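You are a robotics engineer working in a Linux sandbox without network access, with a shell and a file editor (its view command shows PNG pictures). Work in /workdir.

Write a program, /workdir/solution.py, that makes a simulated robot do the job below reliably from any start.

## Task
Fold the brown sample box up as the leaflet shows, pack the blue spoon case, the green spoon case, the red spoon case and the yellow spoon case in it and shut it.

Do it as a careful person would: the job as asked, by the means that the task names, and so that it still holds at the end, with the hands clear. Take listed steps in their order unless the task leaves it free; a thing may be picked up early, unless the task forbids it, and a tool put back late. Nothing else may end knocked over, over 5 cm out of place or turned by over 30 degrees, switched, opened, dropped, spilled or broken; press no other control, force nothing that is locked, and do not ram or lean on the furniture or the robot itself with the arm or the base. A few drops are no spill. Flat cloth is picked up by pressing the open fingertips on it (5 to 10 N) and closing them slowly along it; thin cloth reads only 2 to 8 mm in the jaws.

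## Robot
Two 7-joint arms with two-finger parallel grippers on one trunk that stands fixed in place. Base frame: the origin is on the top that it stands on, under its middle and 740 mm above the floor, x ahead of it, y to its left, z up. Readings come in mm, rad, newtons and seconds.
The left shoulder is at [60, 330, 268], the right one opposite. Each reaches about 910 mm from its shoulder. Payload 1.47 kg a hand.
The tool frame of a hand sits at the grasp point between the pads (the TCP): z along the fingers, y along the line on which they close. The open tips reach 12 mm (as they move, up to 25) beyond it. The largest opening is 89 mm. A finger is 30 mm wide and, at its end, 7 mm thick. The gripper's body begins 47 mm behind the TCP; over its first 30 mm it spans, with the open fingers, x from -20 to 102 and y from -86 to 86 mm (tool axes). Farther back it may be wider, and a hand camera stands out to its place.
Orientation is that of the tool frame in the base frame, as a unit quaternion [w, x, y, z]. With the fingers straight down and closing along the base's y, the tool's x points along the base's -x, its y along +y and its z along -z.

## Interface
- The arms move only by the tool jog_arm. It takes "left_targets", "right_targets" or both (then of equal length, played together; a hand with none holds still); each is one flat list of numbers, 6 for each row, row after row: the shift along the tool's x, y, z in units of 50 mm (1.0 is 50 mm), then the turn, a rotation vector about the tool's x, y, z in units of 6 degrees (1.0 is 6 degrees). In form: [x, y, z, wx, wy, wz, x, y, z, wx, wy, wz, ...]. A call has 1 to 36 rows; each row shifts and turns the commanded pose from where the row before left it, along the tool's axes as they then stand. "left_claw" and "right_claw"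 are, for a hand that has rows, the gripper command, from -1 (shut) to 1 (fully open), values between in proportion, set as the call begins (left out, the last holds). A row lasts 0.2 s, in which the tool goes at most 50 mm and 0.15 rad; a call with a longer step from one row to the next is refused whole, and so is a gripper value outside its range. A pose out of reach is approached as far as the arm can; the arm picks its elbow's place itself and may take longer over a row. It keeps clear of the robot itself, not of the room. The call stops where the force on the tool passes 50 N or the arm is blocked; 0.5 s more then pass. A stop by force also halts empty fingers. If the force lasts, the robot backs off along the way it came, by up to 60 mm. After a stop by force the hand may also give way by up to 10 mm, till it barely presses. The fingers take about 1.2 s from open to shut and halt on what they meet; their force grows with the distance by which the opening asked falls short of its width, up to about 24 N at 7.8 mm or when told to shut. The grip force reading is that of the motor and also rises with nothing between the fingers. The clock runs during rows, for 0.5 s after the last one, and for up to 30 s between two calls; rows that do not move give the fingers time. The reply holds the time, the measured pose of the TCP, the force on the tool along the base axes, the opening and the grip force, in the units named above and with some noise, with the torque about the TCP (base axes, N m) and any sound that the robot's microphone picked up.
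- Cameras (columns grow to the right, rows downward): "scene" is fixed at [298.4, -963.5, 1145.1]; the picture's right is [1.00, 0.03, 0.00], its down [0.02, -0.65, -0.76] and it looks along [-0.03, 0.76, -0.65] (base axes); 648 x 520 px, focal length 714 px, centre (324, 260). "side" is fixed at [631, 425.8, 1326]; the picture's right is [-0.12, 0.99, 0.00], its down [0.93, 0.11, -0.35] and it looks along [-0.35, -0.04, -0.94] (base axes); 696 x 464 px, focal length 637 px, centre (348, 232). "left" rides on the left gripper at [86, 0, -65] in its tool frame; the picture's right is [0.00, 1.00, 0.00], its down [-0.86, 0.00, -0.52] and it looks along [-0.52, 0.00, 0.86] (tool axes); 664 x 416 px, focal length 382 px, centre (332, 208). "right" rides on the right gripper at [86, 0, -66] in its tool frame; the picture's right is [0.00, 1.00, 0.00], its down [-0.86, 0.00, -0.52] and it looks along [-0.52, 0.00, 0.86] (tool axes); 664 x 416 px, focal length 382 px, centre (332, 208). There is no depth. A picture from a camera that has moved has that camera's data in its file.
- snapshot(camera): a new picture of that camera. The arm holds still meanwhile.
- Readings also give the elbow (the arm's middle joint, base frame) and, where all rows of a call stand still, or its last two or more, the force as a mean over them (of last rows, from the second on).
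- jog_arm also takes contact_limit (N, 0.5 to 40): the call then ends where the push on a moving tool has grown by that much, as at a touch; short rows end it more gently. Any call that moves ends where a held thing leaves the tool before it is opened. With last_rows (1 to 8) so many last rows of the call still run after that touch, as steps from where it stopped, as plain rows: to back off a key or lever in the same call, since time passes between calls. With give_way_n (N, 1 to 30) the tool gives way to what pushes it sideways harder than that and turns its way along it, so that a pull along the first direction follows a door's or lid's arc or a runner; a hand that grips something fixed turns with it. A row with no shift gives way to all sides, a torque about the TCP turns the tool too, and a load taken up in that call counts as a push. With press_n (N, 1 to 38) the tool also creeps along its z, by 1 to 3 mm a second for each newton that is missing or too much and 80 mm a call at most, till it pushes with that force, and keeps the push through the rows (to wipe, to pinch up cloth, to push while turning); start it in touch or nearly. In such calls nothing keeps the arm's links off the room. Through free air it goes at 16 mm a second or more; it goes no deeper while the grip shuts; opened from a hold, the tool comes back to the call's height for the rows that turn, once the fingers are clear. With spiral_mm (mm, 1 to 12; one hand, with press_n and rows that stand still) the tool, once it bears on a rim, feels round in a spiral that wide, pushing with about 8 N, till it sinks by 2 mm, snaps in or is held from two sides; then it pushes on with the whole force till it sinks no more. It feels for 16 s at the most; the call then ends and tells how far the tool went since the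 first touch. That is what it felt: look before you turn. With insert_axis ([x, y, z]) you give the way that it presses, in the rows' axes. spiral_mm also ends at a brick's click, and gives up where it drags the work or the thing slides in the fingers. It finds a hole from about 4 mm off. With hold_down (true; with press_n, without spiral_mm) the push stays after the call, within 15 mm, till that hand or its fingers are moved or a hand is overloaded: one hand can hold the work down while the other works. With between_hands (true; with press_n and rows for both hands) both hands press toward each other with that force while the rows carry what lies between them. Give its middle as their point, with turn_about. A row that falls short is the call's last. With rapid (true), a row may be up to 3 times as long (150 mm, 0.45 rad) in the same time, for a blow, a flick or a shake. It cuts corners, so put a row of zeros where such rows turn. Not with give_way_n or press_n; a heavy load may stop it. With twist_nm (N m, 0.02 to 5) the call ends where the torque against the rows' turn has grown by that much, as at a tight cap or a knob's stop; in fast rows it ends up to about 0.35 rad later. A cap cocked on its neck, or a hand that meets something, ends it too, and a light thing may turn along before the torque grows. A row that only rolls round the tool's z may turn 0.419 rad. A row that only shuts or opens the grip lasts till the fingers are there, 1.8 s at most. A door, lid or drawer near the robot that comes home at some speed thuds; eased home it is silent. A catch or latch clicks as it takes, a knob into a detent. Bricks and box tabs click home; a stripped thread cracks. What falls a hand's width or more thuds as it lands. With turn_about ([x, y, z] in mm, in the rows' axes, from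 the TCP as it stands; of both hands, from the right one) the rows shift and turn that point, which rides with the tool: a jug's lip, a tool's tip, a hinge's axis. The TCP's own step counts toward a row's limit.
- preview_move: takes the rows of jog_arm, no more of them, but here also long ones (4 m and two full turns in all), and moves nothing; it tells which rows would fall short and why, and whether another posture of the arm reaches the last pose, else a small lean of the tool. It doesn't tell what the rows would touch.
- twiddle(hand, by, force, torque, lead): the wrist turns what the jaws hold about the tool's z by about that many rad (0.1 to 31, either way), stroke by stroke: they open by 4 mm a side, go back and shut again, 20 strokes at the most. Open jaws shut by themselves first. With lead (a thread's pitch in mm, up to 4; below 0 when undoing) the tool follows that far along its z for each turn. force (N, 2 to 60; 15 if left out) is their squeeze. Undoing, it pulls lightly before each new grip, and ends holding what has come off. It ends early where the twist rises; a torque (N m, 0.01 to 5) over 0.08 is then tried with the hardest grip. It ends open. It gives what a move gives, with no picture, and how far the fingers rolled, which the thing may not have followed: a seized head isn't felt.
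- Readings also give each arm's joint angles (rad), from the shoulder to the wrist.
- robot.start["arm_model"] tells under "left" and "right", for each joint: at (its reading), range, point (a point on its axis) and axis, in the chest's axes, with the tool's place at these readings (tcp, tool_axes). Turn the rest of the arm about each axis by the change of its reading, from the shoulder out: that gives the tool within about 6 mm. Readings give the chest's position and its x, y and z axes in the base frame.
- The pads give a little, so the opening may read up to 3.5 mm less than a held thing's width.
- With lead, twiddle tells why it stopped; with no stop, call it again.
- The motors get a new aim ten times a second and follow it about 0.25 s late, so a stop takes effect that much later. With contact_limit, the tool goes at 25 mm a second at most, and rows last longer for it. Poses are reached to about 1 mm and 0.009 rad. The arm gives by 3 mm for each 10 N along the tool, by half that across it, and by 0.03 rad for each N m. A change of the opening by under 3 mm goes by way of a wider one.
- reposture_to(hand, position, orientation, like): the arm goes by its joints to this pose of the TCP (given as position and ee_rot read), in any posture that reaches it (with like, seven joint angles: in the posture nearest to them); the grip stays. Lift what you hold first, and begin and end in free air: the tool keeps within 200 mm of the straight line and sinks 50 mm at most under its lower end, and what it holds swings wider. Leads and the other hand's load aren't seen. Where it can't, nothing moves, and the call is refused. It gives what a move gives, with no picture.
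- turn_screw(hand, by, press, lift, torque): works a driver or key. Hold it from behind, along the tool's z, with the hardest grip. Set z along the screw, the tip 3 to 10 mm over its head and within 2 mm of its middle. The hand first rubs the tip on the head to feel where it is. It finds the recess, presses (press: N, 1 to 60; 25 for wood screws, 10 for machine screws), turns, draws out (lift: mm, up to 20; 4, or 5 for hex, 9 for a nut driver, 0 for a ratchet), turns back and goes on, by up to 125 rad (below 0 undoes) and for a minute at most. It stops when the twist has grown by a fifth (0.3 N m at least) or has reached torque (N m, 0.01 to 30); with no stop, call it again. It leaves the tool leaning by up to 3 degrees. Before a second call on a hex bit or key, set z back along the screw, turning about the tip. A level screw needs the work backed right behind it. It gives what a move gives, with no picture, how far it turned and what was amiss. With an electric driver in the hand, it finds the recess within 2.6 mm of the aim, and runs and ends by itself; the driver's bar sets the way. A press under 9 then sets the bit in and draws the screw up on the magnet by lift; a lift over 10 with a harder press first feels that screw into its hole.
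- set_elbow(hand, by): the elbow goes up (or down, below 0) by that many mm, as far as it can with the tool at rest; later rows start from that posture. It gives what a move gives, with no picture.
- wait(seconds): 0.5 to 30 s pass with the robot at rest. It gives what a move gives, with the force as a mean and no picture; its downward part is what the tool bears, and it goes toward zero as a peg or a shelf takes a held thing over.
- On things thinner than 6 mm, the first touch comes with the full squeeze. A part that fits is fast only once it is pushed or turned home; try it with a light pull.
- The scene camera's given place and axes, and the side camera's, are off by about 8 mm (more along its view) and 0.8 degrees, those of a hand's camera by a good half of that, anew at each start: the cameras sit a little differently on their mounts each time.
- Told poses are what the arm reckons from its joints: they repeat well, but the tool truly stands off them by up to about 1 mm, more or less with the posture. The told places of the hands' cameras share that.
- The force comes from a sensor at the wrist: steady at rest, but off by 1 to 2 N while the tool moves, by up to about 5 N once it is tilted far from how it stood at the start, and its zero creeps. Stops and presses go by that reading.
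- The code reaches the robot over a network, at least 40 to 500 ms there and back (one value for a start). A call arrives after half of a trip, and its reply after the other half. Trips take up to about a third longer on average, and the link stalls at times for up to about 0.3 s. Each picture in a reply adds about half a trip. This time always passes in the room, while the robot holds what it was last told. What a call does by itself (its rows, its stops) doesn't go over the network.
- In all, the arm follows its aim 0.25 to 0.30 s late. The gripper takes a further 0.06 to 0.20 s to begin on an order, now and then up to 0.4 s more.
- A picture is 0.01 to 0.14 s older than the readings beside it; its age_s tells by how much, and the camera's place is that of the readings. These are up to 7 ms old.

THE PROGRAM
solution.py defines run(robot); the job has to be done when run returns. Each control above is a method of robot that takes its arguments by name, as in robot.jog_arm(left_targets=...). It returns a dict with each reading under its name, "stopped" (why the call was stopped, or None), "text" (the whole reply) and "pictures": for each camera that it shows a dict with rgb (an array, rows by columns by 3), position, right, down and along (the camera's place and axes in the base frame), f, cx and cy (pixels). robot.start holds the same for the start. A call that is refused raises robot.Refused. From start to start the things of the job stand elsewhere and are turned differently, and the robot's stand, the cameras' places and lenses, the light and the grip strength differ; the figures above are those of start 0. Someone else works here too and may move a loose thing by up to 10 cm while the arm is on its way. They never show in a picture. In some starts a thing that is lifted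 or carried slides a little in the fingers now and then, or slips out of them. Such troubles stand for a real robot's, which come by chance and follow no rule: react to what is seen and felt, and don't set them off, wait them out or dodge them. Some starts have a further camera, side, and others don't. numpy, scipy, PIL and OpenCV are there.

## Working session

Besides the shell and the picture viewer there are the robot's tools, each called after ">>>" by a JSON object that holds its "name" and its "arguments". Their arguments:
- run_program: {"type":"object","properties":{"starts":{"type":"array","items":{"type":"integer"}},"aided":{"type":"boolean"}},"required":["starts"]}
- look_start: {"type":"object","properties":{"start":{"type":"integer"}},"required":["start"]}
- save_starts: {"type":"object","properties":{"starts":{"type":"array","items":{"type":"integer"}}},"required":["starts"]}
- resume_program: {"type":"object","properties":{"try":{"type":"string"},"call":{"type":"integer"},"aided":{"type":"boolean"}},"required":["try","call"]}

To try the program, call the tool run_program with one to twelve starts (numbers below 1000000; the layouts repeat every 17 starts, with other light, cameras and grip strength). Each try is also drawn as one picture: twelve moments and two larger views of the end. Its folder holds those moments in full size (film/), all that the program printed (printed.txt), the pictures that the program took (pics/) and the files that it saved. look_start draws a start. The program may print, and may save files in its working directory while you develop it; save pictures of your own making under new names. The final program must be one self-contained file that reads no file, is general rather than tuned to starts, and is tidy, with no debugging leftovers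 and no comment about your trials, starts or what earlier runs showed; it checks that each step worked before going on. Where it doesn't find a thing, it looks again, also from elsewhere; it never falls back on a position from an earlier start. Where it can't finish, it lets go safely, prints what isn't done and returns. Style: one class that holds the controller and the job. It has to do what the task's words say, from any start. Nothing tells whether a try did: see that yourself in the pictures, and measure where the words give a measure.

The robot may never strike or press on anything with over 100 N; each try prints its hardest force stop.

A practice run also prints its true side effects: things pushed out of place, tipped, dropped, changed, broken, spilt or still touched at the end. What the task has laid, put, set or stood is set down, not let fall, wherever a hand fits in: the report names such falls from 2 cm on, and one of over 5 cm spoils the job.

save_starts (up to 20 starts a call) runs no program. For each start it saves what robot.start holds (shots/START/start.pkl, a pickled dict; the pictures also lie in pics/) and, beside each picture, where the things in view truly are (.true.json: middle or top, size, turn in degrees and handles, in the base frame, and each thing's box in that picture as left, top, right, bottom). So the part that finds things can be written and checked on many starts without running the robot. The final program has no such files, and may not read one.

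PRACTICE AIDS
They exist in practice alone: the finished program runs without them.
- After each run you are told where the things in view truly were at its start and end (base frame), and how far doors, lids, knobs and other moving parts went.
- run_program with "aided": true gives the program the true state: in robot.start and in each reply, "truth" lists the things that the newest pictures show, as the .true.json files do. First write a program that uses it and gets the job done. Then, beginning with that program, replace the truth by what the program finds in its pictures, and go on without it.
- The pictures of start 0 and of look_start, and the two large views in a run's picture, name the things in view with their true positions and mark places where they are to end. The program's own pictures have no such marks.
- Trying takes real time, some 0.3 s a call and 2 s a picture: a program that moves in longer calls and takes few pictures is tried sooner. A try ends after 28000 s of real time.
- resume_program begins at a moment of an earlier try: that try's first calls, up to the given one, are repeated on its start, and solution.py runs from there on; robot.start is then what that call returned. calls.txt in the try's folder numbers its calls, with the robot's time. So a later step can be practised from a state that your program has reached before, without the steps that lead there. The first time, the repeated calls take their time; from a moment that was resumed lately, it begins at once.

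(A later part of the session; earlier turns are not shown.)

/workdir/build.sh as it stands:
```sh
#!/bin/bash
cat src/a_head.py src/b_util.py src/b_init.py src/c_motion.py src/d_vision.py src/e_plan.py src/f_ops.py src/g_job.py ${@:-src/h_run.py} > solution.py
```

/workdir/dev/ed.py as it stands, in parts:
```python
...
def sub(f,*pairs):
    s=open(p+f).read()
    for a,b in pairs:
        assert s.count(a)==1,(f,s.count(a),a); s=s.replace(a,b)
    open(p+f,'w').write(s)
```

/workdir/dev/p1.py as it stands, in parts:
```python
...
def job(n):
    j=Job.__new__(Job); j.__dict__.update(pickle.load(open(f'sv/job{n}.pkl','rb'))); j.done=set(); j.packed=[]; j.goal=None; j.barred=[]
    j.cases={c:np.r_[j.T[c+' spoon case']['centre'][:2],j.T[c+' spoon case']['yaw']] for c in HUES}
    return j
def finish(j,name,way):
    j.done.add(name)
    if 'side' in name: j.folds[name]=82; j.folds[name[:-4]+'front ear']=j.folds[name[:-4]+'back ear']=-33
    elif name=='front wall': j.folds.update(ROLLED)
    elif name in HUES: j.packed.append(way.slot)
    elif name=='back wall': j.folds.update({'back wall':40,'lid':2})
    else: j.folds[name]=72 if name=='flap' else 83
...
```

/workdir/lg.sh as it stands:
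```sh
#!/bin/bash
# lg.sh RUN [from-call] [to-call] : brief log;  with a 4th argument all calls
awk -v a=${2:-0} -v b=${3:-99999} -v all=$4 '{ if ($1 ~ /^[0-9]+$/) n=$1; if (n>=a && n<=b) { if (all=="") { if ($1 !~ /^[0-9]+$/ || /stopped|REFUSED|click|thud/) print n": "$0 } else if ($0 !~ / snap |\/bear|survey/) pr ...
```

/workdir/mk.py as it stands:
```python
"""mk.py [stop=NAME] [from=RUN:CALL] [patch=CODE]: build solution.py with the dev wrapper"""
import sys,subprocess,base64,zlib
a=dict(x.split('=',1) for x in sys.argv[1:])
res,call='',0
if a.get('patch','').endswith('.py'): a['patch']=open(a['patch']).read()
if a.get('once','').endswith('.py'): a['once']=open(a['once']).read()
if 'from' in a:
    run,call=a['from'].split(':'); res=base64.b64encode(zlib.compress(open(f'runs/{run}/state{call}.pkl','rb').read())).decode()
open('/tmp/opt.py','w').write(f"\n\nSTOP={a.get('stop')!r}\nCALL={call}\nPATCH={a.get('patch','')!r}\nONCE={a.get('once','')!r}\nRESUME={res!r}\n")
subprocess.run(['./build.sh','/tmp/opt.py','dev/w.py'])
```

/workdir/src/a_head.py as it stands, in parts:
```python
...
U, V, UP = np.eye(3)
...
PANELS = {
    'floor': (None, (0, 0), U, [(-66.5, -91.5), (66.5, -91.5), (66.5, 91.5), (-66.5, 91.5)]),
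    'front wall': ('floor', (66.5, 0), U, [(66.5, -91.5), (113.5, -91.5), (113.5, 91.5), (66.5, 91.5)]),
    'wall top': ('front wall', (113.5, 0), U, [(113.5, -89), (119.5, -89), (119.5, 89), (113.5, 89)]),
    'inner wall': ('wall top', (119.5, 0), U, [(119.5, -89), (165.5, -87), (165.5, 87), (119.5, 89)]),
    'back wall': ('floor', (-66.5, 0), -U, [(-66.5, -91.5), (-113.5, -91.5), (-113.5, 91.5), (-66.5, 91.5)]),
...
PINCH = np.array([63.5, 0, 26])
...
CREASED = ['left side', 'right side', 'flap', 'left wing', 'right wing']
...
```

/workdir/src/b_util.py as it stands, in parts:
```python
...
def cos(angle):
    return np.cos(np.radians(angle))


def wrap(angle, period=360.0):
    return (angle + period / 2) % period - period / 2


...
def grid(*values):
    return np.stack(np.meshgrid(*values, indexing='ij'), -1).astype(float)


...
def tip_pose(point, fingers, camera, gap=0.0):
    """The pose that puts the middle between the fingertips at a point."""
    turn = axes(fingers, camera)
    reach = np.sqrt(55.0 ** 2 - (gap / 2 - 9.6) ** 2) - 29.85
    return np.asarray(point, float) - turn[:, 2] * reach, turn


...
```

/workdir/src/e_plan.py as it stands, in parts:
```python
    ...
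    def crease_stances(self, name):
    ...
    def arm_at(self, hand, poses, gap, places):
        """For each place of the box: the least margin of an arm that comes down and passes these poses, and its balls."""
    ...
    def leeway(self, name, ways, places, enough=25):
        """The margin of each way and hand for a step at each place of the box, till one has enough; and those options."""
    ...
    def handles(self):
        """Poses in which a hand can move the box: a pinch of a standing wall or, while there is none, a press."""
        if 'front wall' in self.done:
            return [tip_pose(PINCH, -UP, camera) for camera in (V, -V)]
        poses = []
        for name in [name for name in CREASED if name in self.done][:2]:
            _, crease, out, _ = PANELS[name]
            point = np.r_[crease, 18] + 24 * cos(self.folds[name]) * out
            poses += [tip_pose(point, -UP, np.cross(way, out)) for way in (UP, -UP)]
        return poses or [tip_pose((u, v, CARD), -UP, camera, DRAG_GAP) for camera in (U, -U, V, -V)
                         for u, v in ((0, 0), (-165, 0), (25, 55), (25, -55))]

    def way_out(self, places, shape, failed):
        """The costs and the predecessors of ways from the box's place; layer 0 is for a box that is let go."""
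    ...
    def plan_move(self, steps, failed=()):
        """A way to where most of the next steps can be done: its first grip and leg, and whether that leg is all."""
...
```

View /workdir/v/plan0.png

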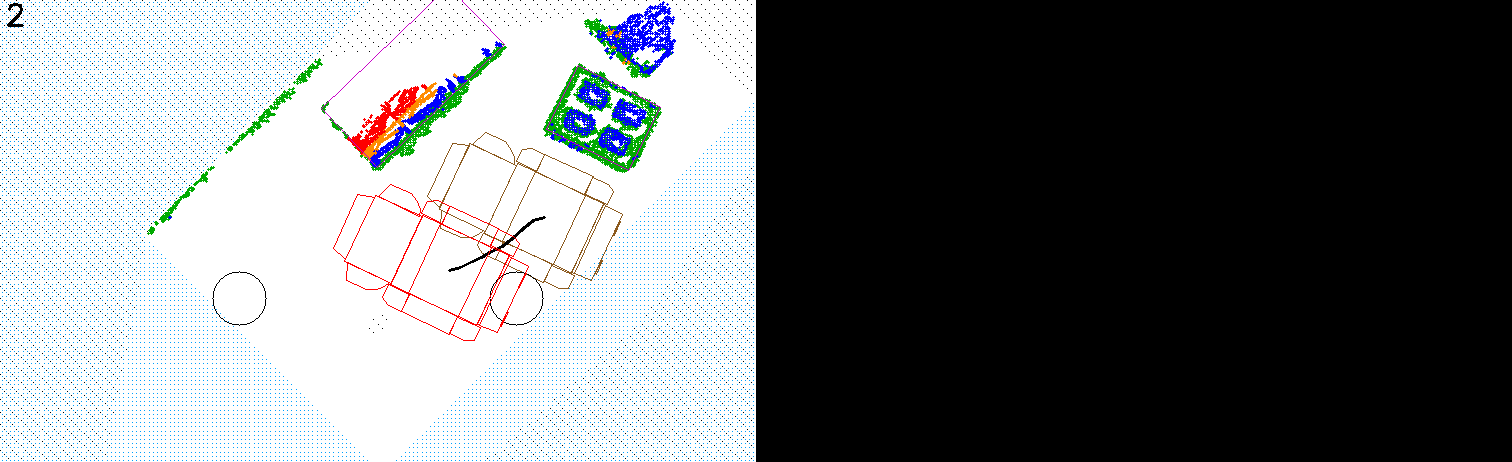

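```bash
cd /workdir && cat > dev/p2.py <<'E'
from p1 import *
j=job(2)
for name in CREASED:
    steps=j.steps(); order=sorted(steps,key=lambda s:s[0]!=name)
    try: r=j.plan_move(order); print(name,r[1],r[3][-1],r[4])
    except Trouble as e: print(name,e)
j.place=np.array([127,-171,-115.]); finish(j,'right side',None)
x,y,angle=j.place
places = grid(np.arange(x % 25 - 50, 600, 25), np.arange(y % 25 - 675, 675, 25), angle + np.arange(0,360,10))
shape, places = places.shape[:3], places.reshape(-1, 3)
costs,before,grips=j.way_out(places,shape,[])
print('reachable',np.isfinite(costs).sum(),'handles',[(h,round(float(j.arm_at(h,[p],24,j.place[None])[0][0]))) for h,p in grips])
ok=places[np.isfinite(costs)]; print(ok.min(0),ok.max(0))
for name in ('left side','flap','left wing','right wing'):
    m=j.leeway(name,j.crease_stances(name),places)[0].max(0); print(name,(m>0).sum(),((m>0)&np.isfinite(costs)).sum())
    print(np.unique(wrap(places[m>0,2]).round()))
print(np.unique(wrap(ok[:,2]).round(),return_counts=True))
E
python dev/p2.py; ./lg.sh 064_start2 | grep -E "STEP|MOVE|TROUBLE" | head -50
```

```text
left side there is no place for the box where the left side can be reached
right side right [ 126.5 -171.   245. ] True
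flap right [ 251.5 -371.   245. ] True
left wing right [ 251.5 -371.   245. ] True
right wing right [ 276.5 -371.   245. ] True
reachable 1 handles [('left', -1), ('left', -33), ('right', -49), ('right', -49)]
[ 127. -171. -115.] [ 127. -171. -115.]
left side 3053 0
[-175. -165. -155. -145. -135. -125. -115. -105.  -95.  -85.  -75.  -65.  -55.  -45.  -35.  -25.  -15.   -5.    5.   15.   25.   35.   45.   55.   65.   75.   85.   95.  105.  115.  125.  135.  145.
  155.  165.  175.]
flap 3661 0
[-175. -165. -155. -145. -135. -125. -115. -105.  -95.  -85.  -75.  -65.  -55.  -45.  -35.  -25.  -15.   -5.    5.   15.   25.   35.   45.   55.   65.   75.   85.   95.  105.  115.  125.  135.  145.
  155.  165.  175.]
left wing 2712 0
[-175. -165. -155. -145. -135. -125. -115. -105.  -95.  -85.  -75.  -65.  -55.  -45.  -35.  -25.  -15.   -5.    5.   15.   25.   35.   45.   55.   65.   75.   85.   95.  105.  115.  125.  135.  145.
  155.  165.  175.]
right wing 2795 1
[-175. -165. -155. -145. -135. -125. -115. -105.  -95.  -85.  -75.  -65.  -55.  -45.  -35.  -25.  -15.   -5.    5.   15.   25.   35.   45.   55.   65.   75.   85.   95.  105.  115.  125.  135.  145.
  155.  165.  175.]
(array([-115.]), array([1]))
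76: MOVE left [-175. 0. 27.3] [0. -1. 0.] [251.9 -396.4 245.1] -> [126.9 -171.4 245.1] 10 True 0s
76: == STEP right side call 76 try 0 t 95 real 174
76: MOVE left [-175. 0. 27.3] [0. -1. 0.] [251.9 -396.4 245.1] -> [126.9 -171.4 245.1] 10 True 0s
99: MOVE left [-175. 0. 27.3] [0. -1. 0.] [177.1 -225.2 253.7] -> [177.1 -150.2 253.7] 4 True 0s
145: == STEP left side call 145 try 0 t 219 real 381
145: MOVE left [0. 98.9 43.2] [1. 0. 0.] [182.1 -171.2 255.3] -> [307.1 -246.2 415.3] 17 True 3s
145: MOVE right [0. 98.9 43.2] [1. 0. 0.] [182.1 -171.2 255.3] -> [332.1 -271.2 405.3] 16 True 3s
196: == STEP left front ear call 196 try 0 t 315 real 532
217: == STEP left back ear call 217 try 0 t 346 real 581
240: == STEP right front ear call 240 try 0 t 386 real 641
258: == STEP right back ear call 258 try 0 t 414 real 682
258: MOVE right [0. 102.3 42.4] [1. 0. 0.] [330.3 -274.3 405.5] -> [330.3 -224.3 325.5] 10 True 5s
294: == STEP front wall call 294 try 0 t 485 real 788
358: == STEP left wing call 358 try 0 t 592 real 958
358: MOVE left [63.5 0. 50.3] [0. -1. 0.] [330.3 -229.2 323.9] -> [230.3 -179.2 503.9] 19 True 4s
411: == STEP right wing call 411 try 0 t 688 real 1112
442: == STEP flap call 442 try 0 t 736 real 1189
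475: == STEP blue call 475 try 0 t 790 real 1268
490: == STEP green call 490 try 0 t 817 real 1306
505: == STEP red call 505 try 0 t 846 real 1347
505: MOVE right [63.5 0. 50.3] [0. -1. 0.] [236.4 -173.5 502.6] -> [311.4 -173.5 442.6] 7 True 4s
535: == STEP yellow call 535 try 0 t 902 real 1425
550: == STEP back wall call 550 try 0 t 933 real 1465
563: !! TROUBLE back wall stopped in row 15 (right hand): the force on the tool changed by as much as was asked; the commanded pose now lies on the row's line, as far along as
573: == STEP back wall call 573 try 1 t 968 real 1517
587: !! TROUBLE back wall the right hand has not got the card
596: == STEP back wall call 596 try 2 t 1002 real 1570
610: !! TROUBLE back wall the right hand has not got the card
619: == STEP back wall call 619 try 3 t 1038 real 1626
633: !! TROUBLE back wall the right hand has not got the card
642: == STEP back wall call 642 try 4 t 1075 real 1682
642: MOVE right [63.5 0. 50.3] [0. -1. 0.] [309.5 -168.6 439.7] -> [309.5 -243.6 439.7] 4 True 3s
671: !! TROUBLE back wall the right hand has not got the card
680: == STEP back wall call 680 try 5 t 1137 real 1771
694: !! TROUBLE back wall the right hand has not got the card
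703: == STEP back wall call 703 try 6 t 1170 real 1815
717: !! TROUBLE back wall the right hand has not got the card
726: == STEP back wall call 726 try 7 t 1206 real 1855
740: !! TROUBLE back wall the right hand has not got the card
```

```bash
cd /workdir && cat dev/ed.py && python - <<'E'
exec(open('dev/ed.py').read())
sub('e_plan.py',('''        if 'front wall' in self.done:
            return [tip_pose(PINCH, -UP, camera) for camera in (V, -V)]
        poses = []
        for name in [name for name in CREASED if name in self.done][:2]:
            _, crease, out, _ = PANELS[name]
            point = np.r_[crease, 18] + 24 * cos(self.folds[name]) * out
            poses += [tip_pose(point, -UP, np.cross(way, out)) for way in (UP, -UP)]
''','''        if 'front wall' in self.done:
            return [tip_pose(PINCH + V * shift, -UP, camera) for camera in (V, -V) for shift in (-32, 32)]
        poses = []
        for name in [name for name in CREASED if name in self.done][:2]:
            _, crease, out, _ = PANELS[name]
            point, along = np.r_[crease, 18] + 24 * cos(self.folds[name]) * out, np.cross(UP, out)
            poses += [tip_pose(point + along * shift, -UP, camera) for camera in (along, -along)
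                      for shift in ((0,) if 'wing' in name else (-32, 32))]
'''))
E
./build.sh; (timeout 570 python dev/p1.py 0 2 8 3 5 7 > /tmp/p1a.txt 2>&1 & timeout 570 python dev/p1.py 1 9 4 6 10 11 > /tmp/p1b.txt 2>&1; wait); cat /tmp/p1a.txt /tmp/p1b.txt
```

```text
p='/workdir/src/'
def sub(f,*pairs):
    s=open(p+f).read()
    for a,b in pairs:
        assert s.count(a)==1,(f,s.count(a),a); s=s.replace(a,b)
    open(p+f,'w').write(s)
0 >r4(295,56,12) LSr15 RSl18 LFEr13 LBEr13 RFEl40 >r11(320,-94,-88) RBEl18 FWr17 LWl17 >r19(295,106,92) RWr27 Fr30 Bl40 Gl40 Rl40 Yl40 BWr39 >r5(295,6,92) Lr25 14s
2 >r10(127,-171,-115) RSl18 >l5(202,-121,-85) >r14(327,-271,45) LSr28 LFEr30 LBEr25 RFEl40 >r9(327,-221,-25) RBEl30 FWr21 >r18(227,-171,145) LWl17 RWr20 Fr11 Br40 Gr40 >r8(327,-246,75) Rr34 Yr3 BWr40 Lr24 21s
8 >r2(39,-137,-176) Fl18 >l10(64,88,104) LSr13 >l10(14,38,-166) >r10(39,-137,-96) RSl12 >r9(89,-12,-16) >l11(214,88,84) LFEl22 >r11(289,188,4) LBEr33 RFEl17 >l17(139,-37,4) >r14(214,88,-96) RBEl22 >r11(139,-87,-26) FWl22 >r12(214,88,84) LWl18 >r22(239,-87,-76) RWl9 Br40 Gr40 Rr38 Yr31 >r5(164,-12,-116) BWl26 >r14(139,163,4) >r3(89,163,4) Ll10 52s
3 >l8(240,-216,28) LSr19 RSl21 LFEr22 >r14(315,-141,-92) LBEl18 RFEr23 RBEl18 FWr23 LWl6 >r4(290,-166,-72) RWr21 Fl31 Br40 Gl40 Rl40 >r3(315,-141,-92) Yl23 BWl18 Ll13 15s
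5 >l9(265,-238,28) LSr24 RSl34 LFEr33 >r13(315,-163,-92) LBEl18 RFEr23 RBEr10 FWr19 LWl6 >r3(290,-163,-72) RWr20 Fl29 Bl40 Gl40 Rl40 >r18(315,-13,98) Yl23 BWr23 Lr23 14s
7 >r8(279,-166,7) LSr27 RSl29 LFEr26 >r12(279,-166,-103) LBEl36 RFEr18 RBEr18 >r3(304,-216,-83) FWr23 LWr16 >r2(279,-216,-73) RWr23 Fl40 Bl40 Gr40 Rl40 Yl40 >r6(304,-341,-103) BWl15 Ll34 16s
1 >r10(324,34,10) LSr16 RSl18 LFEr18 LBEr18 RFEl18 RBEl18 >r15(299,-216,-90) FWr24 LWr24 >l19(299,159,90) RWr24 Fr34 Bl40 Gl40 Rl40 Yl21 BWr34 Lr28 10s
9 >l3(57,-118,-179) Fl28 >l11(207,57,81) LSl17 >r3(257,57,81) RSr10 >r2(232,57,81) LFEl15 LBEr16 >r23(232,107,-89) RFEl17 RBEl26 FWr13 >r23(232,82,81) LWl27 >r4(232,132,101) RWr20 Br40 Gr40 Rr40 Yr34 >r7(182,7,111) BWr24 >r4(257,7,91) Lr2 27s
4 >r12(228,-198,19) LSr8 RSl21 LFEr10 >r10(278,-23,79) LBEr12 RFEl12 RBEr12 FWl12 >l11(128,27,179) LWl25 RWr26 >l12(278,102,89) Fr12 Bl12 Gl12 Rl12 Yl12 BWr12 Lr12 12s
6 >r5(314,-1,-7) LSr16 RSl16 LFEr16 LBEr14 RFEl16 RBEl16 >r10(314,-151,-87) FWr16 LWl16 >l4(264,-226,-77) RWr21 Fl40 Bl40 Gl40 Rl40 Yl13 >l2(289,-251,-87) >r4(314,-326,-97) BWl16 Ll16 19s
10 >r10(264,-222,22) LSr25 RSl33 LFEr25 >r12(314,-122,-88) LBEl17 RFEr24 RBEl24 FWr21 LWl20 >r19(314,103,92) RWr9 Fr24 Br24 Gl24 Rr24 Yl24 BWr24 Lr14 12s
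11 LSr22 >r9(297,9,84) RSl24 LFEl40 LBEr40 RFEl32 RBEr33 FWl19 >l11(147,34,-176) LWl40 RWr30 >l10(297,-16,94) Fr37 Bl40 Gl40 Rl40 Yl40 BWr31 Lr29 16s
```

```bash
cd /workdir && python mk.py && python -c "import ast;ast.parse(open('solution.py').read())" && tail -c 300 solution.py
```

```text
); log('AIM RESET',h)
    else: j=Dev(r)
    r.job=j
    try: exec(PATCH,{**globals(),'j':j,'r':r}); j.run()
    except KeyboardInterrupt: print('stopped')
    except Exception: print(traceback.format_exc()[-1500:]); log(traceback.format_exc())
    log('END t %.0f'%r.t,'real %.0f'%(time.time()-T0))
```

>>> {"name": "run_program", "arguments": {"starts": [0,2,4,8,12,13], "aided": true}}

```text
start 0: the program ran to its end; ended at 1396 s after 867 calls; force stops 0; side effects: none; picture: runs/066_start0/film.png
truly, at the start (base frame, mm): brown sample box middle [269.0, 130.0, 2.0], turned 102.0 degrees; blue spoon case middle [264.0, 371.0, 14.0], turned 82.0 degrees; brown sample box inside top [267.0, 130.0, 3.0], turned 102.0 degrees; green spoon case middle [282.0, 467.0, 14.0], turned 77.0 degrees; red spoon case middle [191.0, 384.0, 14.0], turned 75.0 degrees; yellow spoon case middle [209.0, 481.0, 14.0], turned 81.0 degrees; brown sample box left front ear middle [384.0, 38.0, 2.0], turned to -0.0 degrees (shut 90.0, open 0.0); brown sample box front wall middle [357.0, 150.0, 2.0], turned to -0.0 degrees (shut 90.0, open 0.0); brown sample box wall top middle [383.0, 156.0, 2.0], turned to -0.0 degrees (shut 90.0, open 0.0); brown sample box inner wall middle [409.0, 161.0, 2.0], turned to -0.0 degrees (shut 90.0, open 0.0); brown sample box left side middle [293.0, 18.0, 2.0], turned to 0.0 degrees (shut 90.0, open 0.0); blue t-shirt middle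 [19.0, 701.0, 22.0], its own corners (two of the hem, then the upper outer ends) [[-140.0, 810.0, 40.0], [129.0, 801.0, 34.0], [176.0, 678.0, 20.0], [-119.0, 655.0, 36.0]], the middle of its top edge [54.0, 576.0, 44.0], 23% lying open; laundry basket middle [15.0, 700.0, 25.0], turned 90.0 degrees; brown sample box left back ear middle [206.0, -1.0, 2.0], turned to 0.0 degrees (shut 90.0, open 0.0); brown sample box right front ear middle [334.0, 263.0, 2.0], turned to -0.0 degrees (shut 90.0, open 0.0); brown sample box back wall middle [180.0, 111.0, 2.0], turned to -0.0 degrees (shut 90.0, open 0.0)
truly, at the end (base frame, mm): brown sample box middle [326.0, 144.0, 2.0], turned 175.0 degrees; blue spoon case middle [281.0, 113.0, 13.0], turned -6.0 degrees; brown sample box inside top [326.0, 142.0, 3.0], turned 175.0 degrees; green spoon case middle [366.0, 106.0, 13.0], turned -6.0 degrees; red spoon case middle [278.0, 173.0, 13.0], turned -5.0 degrees; yellow spoon case middle [371.0, 164.0, 13.0], turned -5.0 degrees; brown sample box wall top middle [332.0, 207.0, 49.0], turned to 86.8 degrees (shut 90.0, open 0.0); brown sample box lid middle [325.0, 137.0, 45.0], turned to 95.6 degrees (shut 90.0, open 0.0); brown sample box back wall middle [320.0, 77.0, 25.0], turned to 87.5 degrees (shut 90.0, open 0.0); brown sample box front wall middle [332.0, 211.0, 25.0], turned to 89.4 degrees (shut 90.0, open 0.0); brown sample box inner wall middle [332.0, 203.0, 26.0], turned to 92.3 degrees (shut 90.0, open 0.0); brown sample box lid flap middle [331.0, 199.0, 23.0], turned to 84.0 degrees (shut 90.0, open 0.0); brown sample box right back ear middle [255.0, 87.0, 25.0], turned to 89.4 degrees (shut 90.0, open 0.0); brown sample box left back ear middle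 [385.0, 75.0, 25.0], turned to 89.4 degrees (shut 90.0, open 0.0); brown sample box right front ear middle [270.0, 213.0, 25.0], turned to 89.6 degrees (shut 90.0, open 0.0); brown sample box left front ear middle [394.0, 201.0, 25.0], turned to 89.6 degrees (shut 90.0, open 0.0)
truly, parts that move: brown sample box left front ear turns from 90 (shut) to 0 (open) degrees: -0 at the start, -50 to 158 on the way, 89.6 at the end; brown sample box front wall turns from 90 (shut) to 0 (open) degrees: -0 at the start, -0.2 to 90.8 on the way, 89.4 at the end; brown sample box wall top turns from 90 (shut) to 0 (open) degrees: -0 at the start, -0 to 98.3 on the way, 86.8 at the end; brown sample box inner wall turns from 90 (shut) to 0 (open) degrees: -0 at the start, -6.4 to 108.6 on the way, 92.3 at the end; brown sample box left side turns from 90 (shut) to 0 (open) degrees: 0 at the start, 0 to 153.6 on the way, 89.8 at the end; brown sample box left back ear turns from 90 (shut) to 0 (open) degrees: 0 at the start, -50 to 154 on the way, 89.4 at the end; brown sample box right front ear turns from 90 (shut) to 0 (open) degrees: -0 at the start, -69.5 to 158.4 on the way, 89.6 at the end; brown sample box back wall turns from 90 (shut) to 0 (open) degrees: -0 at the start, -0.4 to 90.6 on the way, 87.5 at the end
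Trying the front wall again: the front wall is 5 mm thick.
Trying the front wall again: the edge slips off the fingers.
Trying the front wall again: the edge slips off the fingers.
Trying the front wall again: the edge slips off the fingers.
Trying the front wall again: the edge slips off the fingers.
The box is folded, packed and shut.

start 2: the program ran to its end; ended at 1234 s after 707 calls; force stops 3, the hardest at 50 N; side effects: none; picture: runs/066_start2/film.png
truly, at the start (base frame, mm): brown sample box middle [252.0, -396.0, 2.0], turned -25.0 degrees; blue spoon case middle [480.0, -476.0, 14.0], turned -114.0 degrees; brown sample box inside top [252.0, -395.0, 3.0], turned -25.0 degrees; green spoon case middle [435.0, -563.0, 14.0], turned -119.0 degrees; red spoon case middle [546.0, -510.0, 14.0], turned -121.0 degrees; yellow spoon case middle [501.0, -597.0, 14.0], turned -115.0 degrees; box leaflet middle [589.0, -83.0, 133.0], turned -46.0 degrees; brown sample box lid flap middle [359.0, -164.0, 2.0], turned to 0.0 degrees (shut 90.0, open 0.0); brown sample box right side middle [356.0, -445.0, 2.0], turned to 0.0 degrees (shut 90.0, open 0.0); brown sample box right front ear middle [317.0, -529.0, 2.0], turned to -0.0 degrees (shut 90.0, open 0.0); brown sample box lid middle [325.0, -237.0, 2.0], turned to -0.0 degrees (shut 90.0, open 0.0); brown sample box left lid wing middle [232.0, -191.0, 2.0], turned to 0.0 degrees (shut 90.0, open 0.0); steel tray middle [490.0, -537.0, 6.0], turned -117.0 degrees; brown sample box right back ear middle [394.0, -363.0, 2.0], turned to 0.0 degrees (shut 90.0, open 0.0); brown sample box right lid wing middle [421.0, -279.0, 2.0], turned to 0.0 degrees (shut 90.0, open 0.0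); brown sample box front wall middle [214.0, -478.0, 2.0], turned to -0.0 degrees (shut 90.0, open 0.0)
truly, at the end (base frame, mm): brown sample box middle [351.0, -294.0, 2.0], turned 151.0 degrees; blue spoon case middle [373.0, -343.0, 13.0], turned 151.0 degrees; brown sample box inside top [350.0, -295.0, 3.0], turned 151.0 degrees; green spoon case middle [401.0, -293.0, 13.0], turned 151.0 degrees; red spoon case middle [328.0, -249.0, 13.0], turned 151.0 degrees; yellow spoon case middle [303.0, -300.0, 13.0], turned 151.0 degrees; brown sample box wall top middle [382.0, -238.0, 49.0], turned to 82.3 degrees (shut 90.0, open 0.0); brown sample box lid middle [348.0, -300.0, 45.0], turned to 95.6 degrees (shut 90.0, open 0.0); brown sample box back wall middle [319.0, -353.0, 25.0], turned to 87.5 degrees (shut 90.0, open 0.0); brown sample box front wall middle [383.0, -235.0, 25.0], turned to 89.4 degrees (shut 90.0, open 0.0); brown sample box inner wall middle [380.0, -241.0, 26.0], turned to 96.8 degrees (shut 90.0, open 0.0); brown sample box left back ear middle [378.0, -380.0, 25.0], turned to 89.4 degrees (shut 90.0, open 0.0); brown sample box right back ear middle [263.0, -318.0, 25.0], turned to 89.4 degrees (shut 90.0, open 0.0); brown sample box lid flap middle [378.0, -245.0, 23.0], turned to 84.1 degrees (shut 90.0, open 0.0); brown sample box left front ear middle [436.0, -268.0, 25.0], turned to 89.6 degrees (shut 90.0, open 0.0); brown sample box left lid wing middle [426.0, -340.0, 28.0], turned to 87.8 degrees (shut 90.0, open 0.0)
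truly, parts that move: brown sample box lid flap turns from 90 (shut) to 0 (open) degrees: 0 at the start, 0 to 145.4 on the way, 84.1 at the end; brown sample box right side turns from 90 (shut) to 0 (open) degrees: 0 at the start, 0 to 146.6 on the way, 89.8 at the end; brown sample box right front ear turns from 90 (shut) to 0 (open) degrees: -0 at the start, -26.6 to 156.1 on the way, 89.6 at the end; brown sample box lid turns from 90 (shut) to 0 (open) degrees: -0 at the start, -0.1 to 95.6 on the way, 95.6 at the end; brown sample box left lid wing turns from 90 (shut) to 0 (open) degrees: 0 at the start, 0 to 164.5 on the way, 87.8 at the end; brown sample box right back ear turns from 90 (shut) to 0 (open) degrees: 0 at the start, -26.6 to 151.4 on the way, 89.4 at the end; brown sample box right lid wing turns from 90 (shut) to 0 (open) degrees: 0 at the start, 0 to 165.3 on the way, 87.8 at the end; brown sample box front wall turns from 90 (shut) to 0 (open) degrees: -0 at the start, -0 to 90.1 on the way, 89.4 at the end
Trying the left side again: stopped in row 11 (right hand): the force on the tool passed its limit at 50 N (the readings are from after the stop); the commanded pose is now the measured one.
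Trying the back wall again: stopped (left hand): the force on the tool passed its limit at 50 N (the readings are from after the stop); the commanded pose is now the measured one.
The box is folded, packed and shut.

start 4: the program ran to its end; ended at 1184 s after 706 calls; force stops 1, the hardest at 50 N; side effects: none; picture: runs/066_start4/film.png
truly, at the start (base frame, mm): brown sample box middle [153.0, 76.0, 2.0], turned 109.0 degrees; blue spoon case middle [251.0, 322.0, 14.0], turned 89.0 degrees; brown sample box inside top [152.0, 76.0, 3.0], turned 109.0 degrees; green spoon case middle [257.0, 419.0, 14.0], turned 84.0 degrees; red spoon case middle [177.0, 326.0, 14.0], turned 82.0 degrees; yellow spoon case middle [183.0, 424.0, 14.0], turned 88.0 degrees; blue t-shirt middle [-31.0, 651.0, 22.0], its own corners (two of the hem, then the upper outer ends) [[-190.0, 760.0, 40.0], [80.0, 751.0, 34.0], [126.0, 628.0, 20.0], [-169.0, 605.0, 36.0]], the middle of its top edge [4.0, 526.0, 44.0], 23% lying open; laundry basket middle [-35.0, 650.0, 25.0], turned 90.0 degrees; brown sample box inner wall middle [289.0, 123.0, 2.0], turned to 0.0 degrees (shut 90.0, open 0.0); brown sample box wall top middle [264.0, 115.0, 2.0], turned to -0.0 degrees (shut 90.0, open 0.0); brown sample box left front ear middle [278.0, -2.0, 2.0], turned to -0.0 degrees (shut 90.0, open 0.0); brown sample box front wall middle [239.0, 106.0, 2.0], turned to -0.0 degrees (shut 90.0, open 0.0); steel tray middle [217.0, 373.0, 6.0], turned 86.0 degrees; brown sample box left side middle [191.0, -32.0, 2.0], turned to 0.0 degrees (shut 90.0, open 0.0); brown sample box right front ear middle [203.0, 215.0, 2.0], turned to -0.0 degrees (shut 90.0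, open 0.0); brown sample box right side middle [116.0, 185.0, 2.0], turned to 0.0 degrees (shut 90.0, open 0.0)
truly, at the end (base frame, mm): brown sample box middle [223.0, -36.0, 2.0], turned -161.0 degrees; blue spoon case middle [272.0, -55.0, 13.0], turned -161.0 degrees; brown sample box inside top [224.0, -38.0, 3.0], turned -161.0 degrees; green spoon case middle [252.0, -4.0, 13.0], turned -161.0 degrees; red spoon case middle [177.0, 326.0, 14.0], turned 82.0 degrees; yellow spoon case middle [183.0, 424.0, 14.0], turned 88.0 degrees; brown sample box left side middle [310.0, -7.0, 25.0], turned to 88.9 degrees (shut 90.0, open 0.0); brown sample box left back ear middle [307.0, -79.0, 25.0], turned to 81.8 degrees (shut 90.0, open 0.0); brown sample box left front ear middle [262.0, 44.0, 26.0], turned to 89.6 degrees (shut 90.0, open 0.0); brown sample box wall top middle [203.0, 24.0, 49.0], turned to 84.5 degrees (shut 90.0, open 0.0); brown sample box inner wall middle [204.0, 20.0, 26.0], turned to 94.6 degrees (shut 90.0, open 0.0); brown sample box front wall middle [202.0, 27.0, 25.0], turned to 89.4 degrees (shut 90.0, open 0.0); brown sample box left lid wing middle [365.0, -177.0, 19.0], turned to 80.7 degrees (shut 90.0, open 0.0); steel tray middle [217.0, 373.0, 6.0], turned 86.0 degrees; brown sample box back wall middle [252.0, -122.0, 2.0], turned to 0.0 degrees (shut 90.0, open 0.0); brown sample box right back ear middle [181.0, -117.0, 25.0], turned to 91.0 degrees (shut 90.0, open 0.0)
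truly, parts that move: brown sample box inner wall turns from 90 (shut) to 0 (open) degrees: 0 at the start, -3 to 109 on the way, 94.6 at the end; brown sample box wall top turns from 90 (shut) to 0 (open) degrees: -0 at the start, -0 to 96.4 on the way, 84.5 at the end; brown sample box left front ear turns from 90 (shut) to 0 (open) degrees: -0 at the start, -71.9 to 157.9 on the way, 89.6 at the end; brown sample box front wall turns from 90 (shut) to 0 (open) degrees: -0 at the start, -0.1 to 90.7 on the way, 89.4 at the end; brown sample box left side turns from 90 (shut) to 0 (open) degrees: 0 at the start, 0 to 159.7 on the way, 88.9 at the end; brown sample box right front ear turns from 90 (shut) to 0 (open) degrees: -0 at the start, -56.5 to 159.3 on the way, 89.6 at the end; brown sample box right side turns from 90 (shut) to 0 (open) degrees: 0 at the start, 0 to 155.5 on the way, 88.9 at the end; brown sample box left back ear turns from 90 (shut) to 0 (open) degrees: 0 at the start, -71.8 to 153.9 on the way, 81.8 at the end
Trying the left wing again: there is no place for the box where the left wing can be reached.
Trying the left wing again: there is no place for the box where the left wing can be reached.
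Trying the right wing again: the right wing stands at only 21 degrees.
Trying the green again: stopped (left hand): the held thing left the tool; the commanded pose is now the measured one.
Trying the red again: the red case is not where it was.
Trying the red again: the red case is not where it was.
Trying the red again: the left hand stayed 12 mm short of its aim.
Not done: red, yellow, back wall, lid (the left hand stayed 11 mm short of its aim).

start 8: the program ran to its end; ended at 1194 s after 666 calls; force stops 0; side effects: none; picture: runs/066_start8/film.png
truly, at the start (base frame, mm): brown sample box middle [64.0, -163.0, 2.0], turned -86.0 degrees; blue spoon case middle [104.0, -537.0, 14.0], turned 0.0 degrees; brown sample box inside top [66.0, -163.0, 3.0], turned -86.0 degrees; green spoon case middle [201.0, -542.0, 14.0], turned -5.0 degrees; red spoon case middle [108.0, -463.0, 14.0], turned -7.0 degrees; yellow spoon case middle [206.0, -469.0, 14.0], turned -1.0 degrees; box leaflet middle [492.0, -116.0, 133.0], turned -74.0 degrees; brown sample box lid flap middle [319.0, -145.0, 2.0], turned to 0.0 degrees (shut 90.0, open 0.0); brown sample box left lid wing middle [234.0, -46.0, 2.0], turned to 0.0 degrees (shut 90.0, open 0.0); brown sample box lid middle [239.0, -150.0, 2.0], turned to -0.0 degrees (shut 90.0, open 0.0); brown sample box right lid wing middle [249.0, -254.0, 2.0], turned to 0.0 degrees (shut 90.0, open 0.0); blue t-shirt middle [281.0, -750.0, 22.0], its own corners (two of the hem, then the upper outer ends) [[441.0, -860.0, 40.0], [171.0, -851.0, 34.0], [124.0, -728.0, 20.0], [419.0, -704.0, 36.0]], the middle of its top edge [247.0, -626.0, 44.0], 23% lying open; laundry basket middle [285.0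, -750.0, 25.0], turned -90.0 degrees; brown sample box back wall middle [154.0, -157.0, 2.0], turned to -0.0 degrees (shut 90.0, open 0.0); brown sample box left back ear middle [145.0, -42.0, 2.0], turned to 0.0 degrees (shut 90.0, open 0.0); steel tray middle [155.0, -503.0, 6.0], turned -3.0 degrees
truly, at the end (base frame, mm): brown sample box middle [418.0, 249.0, 2.0], turned 122.0 degrees; blue spoon case middle [369.0, 264.0, 13.0], turned -56.0 degrees; brown sample box inside top [416.0, 248.0, 3.0], turned 122.0 degrees; green spoon case middle [417.0, 299.0, 13.0], turned 123.0 degrees; red spoon case middle [412.0, 193.0, 13.0], turned 123.0 degrees; brown sample box wall top middle [471.0, 283.0, 49.0], turned to 86.3 degrees (shut 90.0, open 0.0); brown sample box lid middle [412.0, 245.0, 45.0], turned to 95.6 degrees (shut 90.0, open 0.0); brown sample box back wall middle [360.0, 213.0, 25.0], turned to 87.5 degrees (shut 90.0, open 0.0); brown sample box front wall middle [474.0, 285.0, 25.0], turned to 89.4 degrees (shut 90.0, open 0.0); brown sample box inner wall middle [468.0, 281.0, 26.0], turned to 92.8 degrees (shut 90.0, open 0.0); brown sample box lid flap middle [464.0, 278.0, 23.0], turned to 84.0 degrees (shut 90.0, open 0.0); brown sample box left back ear middle [399.0, 160.0, 25.0], turned to 89.4 degrees (shut 90.0, open 0.0); brown sample box right back ear middle [329.0, 270.0, 25.0], turned to 89.4 degrees (shut 90.0, open 0.0); brown sample box right front ear middle [438.0, 336.0, 25.0], turned to 89.6 degrees (shut 90.0, open 0.0); brown sample box left front ear middle [505.0, 230.0, 25.0], turned to 89.6 degrees (shut 90.0, open 0.0); brown sample box left lid wing middle [460.0, 172.0, 28.0], turned to 87.8 degrees (shut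 90.0, open 0.0)
truly, parts that move: brown sample box lid flap turns from 90 (shut) to 0 (open) degrees: 0 at the start, 0 to 141.1 on the way, 84 at the end; brown sample box left lid wing turns from 90 (shut) to 0 (open) degrees: 0 at the start, 0 to 165.6 on the way, 87.8 at the end; brown sample box lid turns from 90 (shut) to 0 (open) degrees: -0 at the start, -0.1 to 95.6 on the way, 95.6 at the end; brown sample box right lid wing turns from 90 (shut) to 0 (open) degrees: 0 at the start, 0 to 162.5 on the way, 87.8 at the end; brown sample box back wall turns from 90 (shut) to 0 (open) degrees: -0 at the start, -0.3 to 90.5 on the way, 87.5 at the end; brown sample box left back ear turns from 90 (shut) to 0 (open) degrees: 0 at the start, -52.4 to 154.5 on the way, 89.4 at the end; brown sample box right back ear turns from 90 (shut) to 0 (open) degrees: 0 at the start, -41.6 to 154.8 on the way, 89.4 at the end; brown sample box left side turns from 90 (shut) to 0 (open) degrees: 0 at the start, 0 to 154.3 on the way, 89.8 at the end
Trying the right side again: there is no place for the box where the right side can be reached.
The box is folded, packed and shut.

start 12: the program ran to its end; ended at 453 s after 271 calls; force stops 0; side effects: none; picture: runs/066_start12/film.png
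truly, at the start (base frame, mm): brown sample box middle [161.0, 144.0, 2.0], turned -99.0 degrees; blue spoon case middle [214.0, -73.0, 14.0], turned -96.0 degrees; brown sample box inside top [163.0, 143.0, 3.0], turned -99.0 degrees; green spoon case middle [198.0, -170.0, 14.0], turned -101.0 degrees; red spoon case middle [287.0, -85.0, 14.0], turned -103.0 degrees; yellow spoon case middle [271.0, -181.0, 14.0], turned -97.0 degrees; box leaflet middle [559.0, 183.0, 133.0], turned -82.0 degrees; brown sample box lid flap middle [413.0, 102.0, 2.0], turned to 0.0 degrees (shut 90.0, open 0.0); brown sample box lid middle [334.0, 115.0, 2.0], turned to -0.0 degrees (shut 90.0, open 0.0); brown sample box left lid wing middle [354.0, 218.0, 2.0], turned to 0.0 degrees (shut 90.0, open 0.0); brown sample box right lid wing middle [319.0, 11.0, 2.0], turned to 0.0 degrees (shut 90.0, open 0.0); brown sample box back wall middle [250.0, 129.0, 2.0], turned to -0.0 degrees (shut 90.0, open 0.0); brown sample box left back ear middle [268.0, 242.0, 2.0], turned to 0.0 degrees (shut 90.0, open 0.0); brown sample box right back ear middle [230.0, 16.0, 2.0], turned to 0.0 degrees (shut 90.0, open 0.0); steel tray middle [243.0, -127.0, 6.0], turned -99.0 degrees; blue t-shirt middle [331.0, -400.0, 22.0], its own corners (two of the hem, then the upper outer ends) [[491.0, -510.0, 40.0], [221.0, -501.0, 34.0], [174.0, -378.0, 20.0], [469.0, -354.0, 36.0]], the middle of its top edge [296.0, -276.0, 44.0], 23% lying open
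truly, at the end (base frame, mm): brown sample box middle [291.0, 203.0, 2.0], turned 18.0 degrees; blue spoon case middle [214.0, -73.0, 14.0], turned -96.0 degrees; brown sample box inside top [291.0, 204.0, 3.0], turned 18.0 degrees; green spoon case middle [198.0, -170.0, 14.0], turned -101.0 degrees; red spoon case middle [287.0, -85.0, 14.0], turned -103.0 degrees; yellow spoon case middle [271.0, -181.0, 14.0], turned -97.0 degrees; brown sample box left front ear middle [245.0, 115.0, 33.0], turned to 79.9 degrees (shut 90.0, open 0.0); brown sample box right side middle [384.0, 233.0, 25.0], turned to 76.4 degrees (shut 90.0, open 0.0); brown sample box right back ear middle [361.0, 319.0, 23.0], turned to -11.8 degrees (shut 90.0, open 0.0); brown sample box left side middle [198.0, 172.0, 24.0], turned to 72.3 degrees (shut 90.0, open 0.0); brown sample box right front ear middle [418.0, 147.0, 23.0], turned to -11.8 degrees (shut 90.0, open 0.0); brown sample box front wall middle [320.0, 117.0, 2.0], turned to 0.1 degrees (shut 90.0, open 0.0); brown sample box wall top middle [328.0, 91.0, 2.0], turned to 0.0 degrees (shut 90.0, open 0.0); brown sample box back wall middle [263.0, 288.0, 2.0], turned to 0.0 degrees (shut 90.0, open 0.0); brown sample box inner wall middle [336.0, 66.0, 2.0], turned to -0.0 degrees (shut 90.0, open 0.0); box leaflet middle [559.0, 183.0, 133.0], turned -82.0 degrees
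truly, parts that move: brown sample box lid flap turns from 90 (shut) to 0 (open) degrees: 0 at the start, -0.1 to 143.1 on the way, 73.4 at the end; brown sample box lid turns from 90 (shut) to 0 (open) degrees: -0 at the start, -0 to 0.8 on the way, 0 at the end; brown sample box left lid wing turns from 90 (shut) to 0 (open) degrees: 0 at the start, 0 to 0.2 on the way, 0.2 at the end; brown sample box right lid wing turns from 90 (shut) to 0 (open) degrees: 0 at the start, 0 to 0.6 on the way, 0.5 at the end; brown sample box back wall turns from 90 (shut) to 0 (open) degrees: -0 at the start, -0.2 to 0.1 on the way, 0 at the end; brown sample box left back ear turns from 90 (shut) to 0 (open) degrees: 0 at the start, -28.7 to 0 on the way, -13.1 at the end; brown sample box right back ear turns from 90 (shut) to 0 (open) degrees: 0 at the start, -27.7 to 0 on the way, -11.8 at the end; brown sample box right side turns from 90 (shut) to 0 (open) degrees: 0 at the start, 0 to 146.9 on the way, 76.4 at the end
Trying the left back ear again: there is no place for the box where the left back ear can be reached.
Trying the left back ear again: there is no place for the box where the left back ear can be reached.
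Trying the left back ear again: there is no place for the box where the left back ear can be reached.
Trying the left back ear again: there is no place for the box where the left back ear can be reached.
Trying the left back ear again: there is no place for the box where the left back ear can be reached.
Trying the left back ear again: there is no place for the box where the left back ear can be reached.
Trying the left back ear again: there is no place for the box where the left back ear can be reached.
Not done: left back ear, right front ear, right back ear, front wall, left wing, right wing, blue, green, red, yellow, back wall, lid (there is no place for the box where the left back ear can be reached).

start 13: the program ran to its end; ended at 2474 s after 1381 calls; force stops 1, the hardest at 50 N; side effects: sample box lid is still touched; picture: runs/066_start13/film.png
truly, at the start (base frame, mm): brown sample box middle [200.0, 125.0, 2.0], turned 108.0 degrees; blue spoon case middle [218.0, 490.0, 14.0], turned -87.0 degrees; brown sample box inside top [198.0, 124.0, 3.0], turned 108.0 degrees; green spoon case middle [217.0, 392.0, 14.0], turned -92.0 degrees; red spoon case middle [292.0, 490.0, 14.0], turned -94.0 degrees; yellow spoon case middle [291.0, 392.0, 14.0], turned -88.0 degrees; blue t-shirt middle [-31.0, 651.0, 22.0], its own corners (two of the hem, then the upper outer ends) [[-190.0, 760.0, 40.0], [80.0, 751.0, 34.0], [126.0, 628.0, 20.0], [-169.0, 605.0, 36.0]], the middle of its top edge [4.0, 526.0, 44.0], 23% lying open; laundry basket middle [-35.0, 650.0, 25.0], turned 90.0 degrees; brown sample box left front ear middle [323.0, 44.0, 2.0], turned to -0.0 degrees (shut 90.0, open 0.0); brown sample box inner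 wall middle [336.0, 169.0, 2.0], turned to -0.0 degrees (shut 90.0, open 0.0); brown sample box wall top middle [311.0, 161.0, 2.0], turned to -0.0 degrees (shut 90.0, open 0.0); brown sample box front wall middle [286.0, 153.0, 2.0], turned to -0.0 degrees (shut 90.0, open 0.0); brown sample box left side middle [235.0, 15.0, 2.0], turned to 0.0 degrees (shut 90.0, open 0.0); steel tray middle [255.0, 441.0, 6.0], turned -90.0 degrees
truly, at the end (base frame, mm): brown sample box middle [251.0, -418.0, 2.0], turned -13.0 degrees; blue spoon case middle [308.0, -387.0, 13.0], turned 168.0 degrees; brown sample box inside top [251.0, -416.0, 3.0], turned -13.0 degrees; green spoon case middle [222.0, -368.0, 13.0], turned 165.0 degrees; red spoon case middle [292.0, -444.0, 13.0], turned 167.0 degrees; yellow spoon case middle [198.0, -426.0, 13.0], turned 164.0 degrees; brown sample box lid middle [266.0, -354.0, 107.0], turned to 28.2 degrees (shut 90.0, open 0.0); brown sample box wall top middle [236.0, -480.0, 49.0], turned to 75.5 degrees (shut 90.0, open 0.0); brown sample box lid flap middle [258.0, -385.0, 169.0], turned to 70.9 degrees (shut 90.0, open 0.0); brown sample box inner wall middle [237.0, -476.0, 27.0], turned to 103.3 degrees (shut 90.0, open 0.0); brown sample box front wall middle [236.0, -483.0, 25.0], turned to 89.6 degrees (shut 90.0, open 0.0); brown sample box back wall middle [267.0, -347.0, 24.0], turned to 74.4 degrees (shut 90.0, open 0.0); brown sample box right lid wing middle [352.0, -391.0, 106.0], turned to 71.7 degrees (shut 90.0, open 0.0); brown sample box left lid wing middle [175.0, -351.0, 106.0], turned to 82.6 degrees (shut 90.0, open 0.0); brown sample box right front ear middle [298.0, -494.0, 26.0], turned to 89.9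 degrees (shut 90.0, open 0.0); brown sample box left front ear middle [175.0, -465.0, 26.0], turned to 89.6 degrees (shut 90.0, open 0.0)
truly, parts that move: brown sample box left front ear turns from 90 (shut) to 0 (open) degrees: -0 at the start, -55.3 to 159.1 on the way, 89.6 at the end; brown sample box inner wall turns from 90 (shut) to 0 (open) degrees: -0 at the start, -1.1 to 108.4 on the way, 103.3 at the end; brown sample box wall top turns from 90 (shut) to 0 (open) degrees: -0 at the start, -0 to 91.2 on the way, 75.5 at the end; brown sample box front wall turns from 90 (shut) to 0 (open) degrees: -0 at the start, -0.1 to 90 on the way, 89.6 at the end; brown sample box left side turns from 90 (shut) to 0 (open) degrees: 0 at the start, 0 to 155.1 on the way, 88.5 at the end; brown sample box right front ear turns from 90 (shut) to 0 (open) degrees: -0 at the start, -26.9 to 155.7 on the way, 89.9 at the end; brown sample box right side turns from 90 (shut) to 0 (open) degrees: 0 at the start, 0 to 146.8 on the way, 88.5 at the end; brown sample box back wall turns from 90 (shut) to 0 (open) degrees: -0 at the start, -0.3 to 90.7 on the way, 74.4 at the end
Trying the left side again: there is no place for the box where the left side can be reached.
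Trying the left side again: stopped in row 11 (right hand): the force on the tool passed its limit at 50 N (the readings are from after the stop); the commanded pose is now the measured one.
Trying the lid again: the lid jams at 80 degrees.
Trying the lid again: the lid jams at 80 degrees.
Trying the lid again: the lid jams at 80 degrees.
Trying the lid again: the lid jams at 80 degrees.
Trying the lid again: the lid jams at 80 degrees.
Trying the lid again: the left hand finds nothing to press on.
Trying the lid again: the lid jams at 80 degrees.
Not done: lid (the lid jams at 80 degrees).
```

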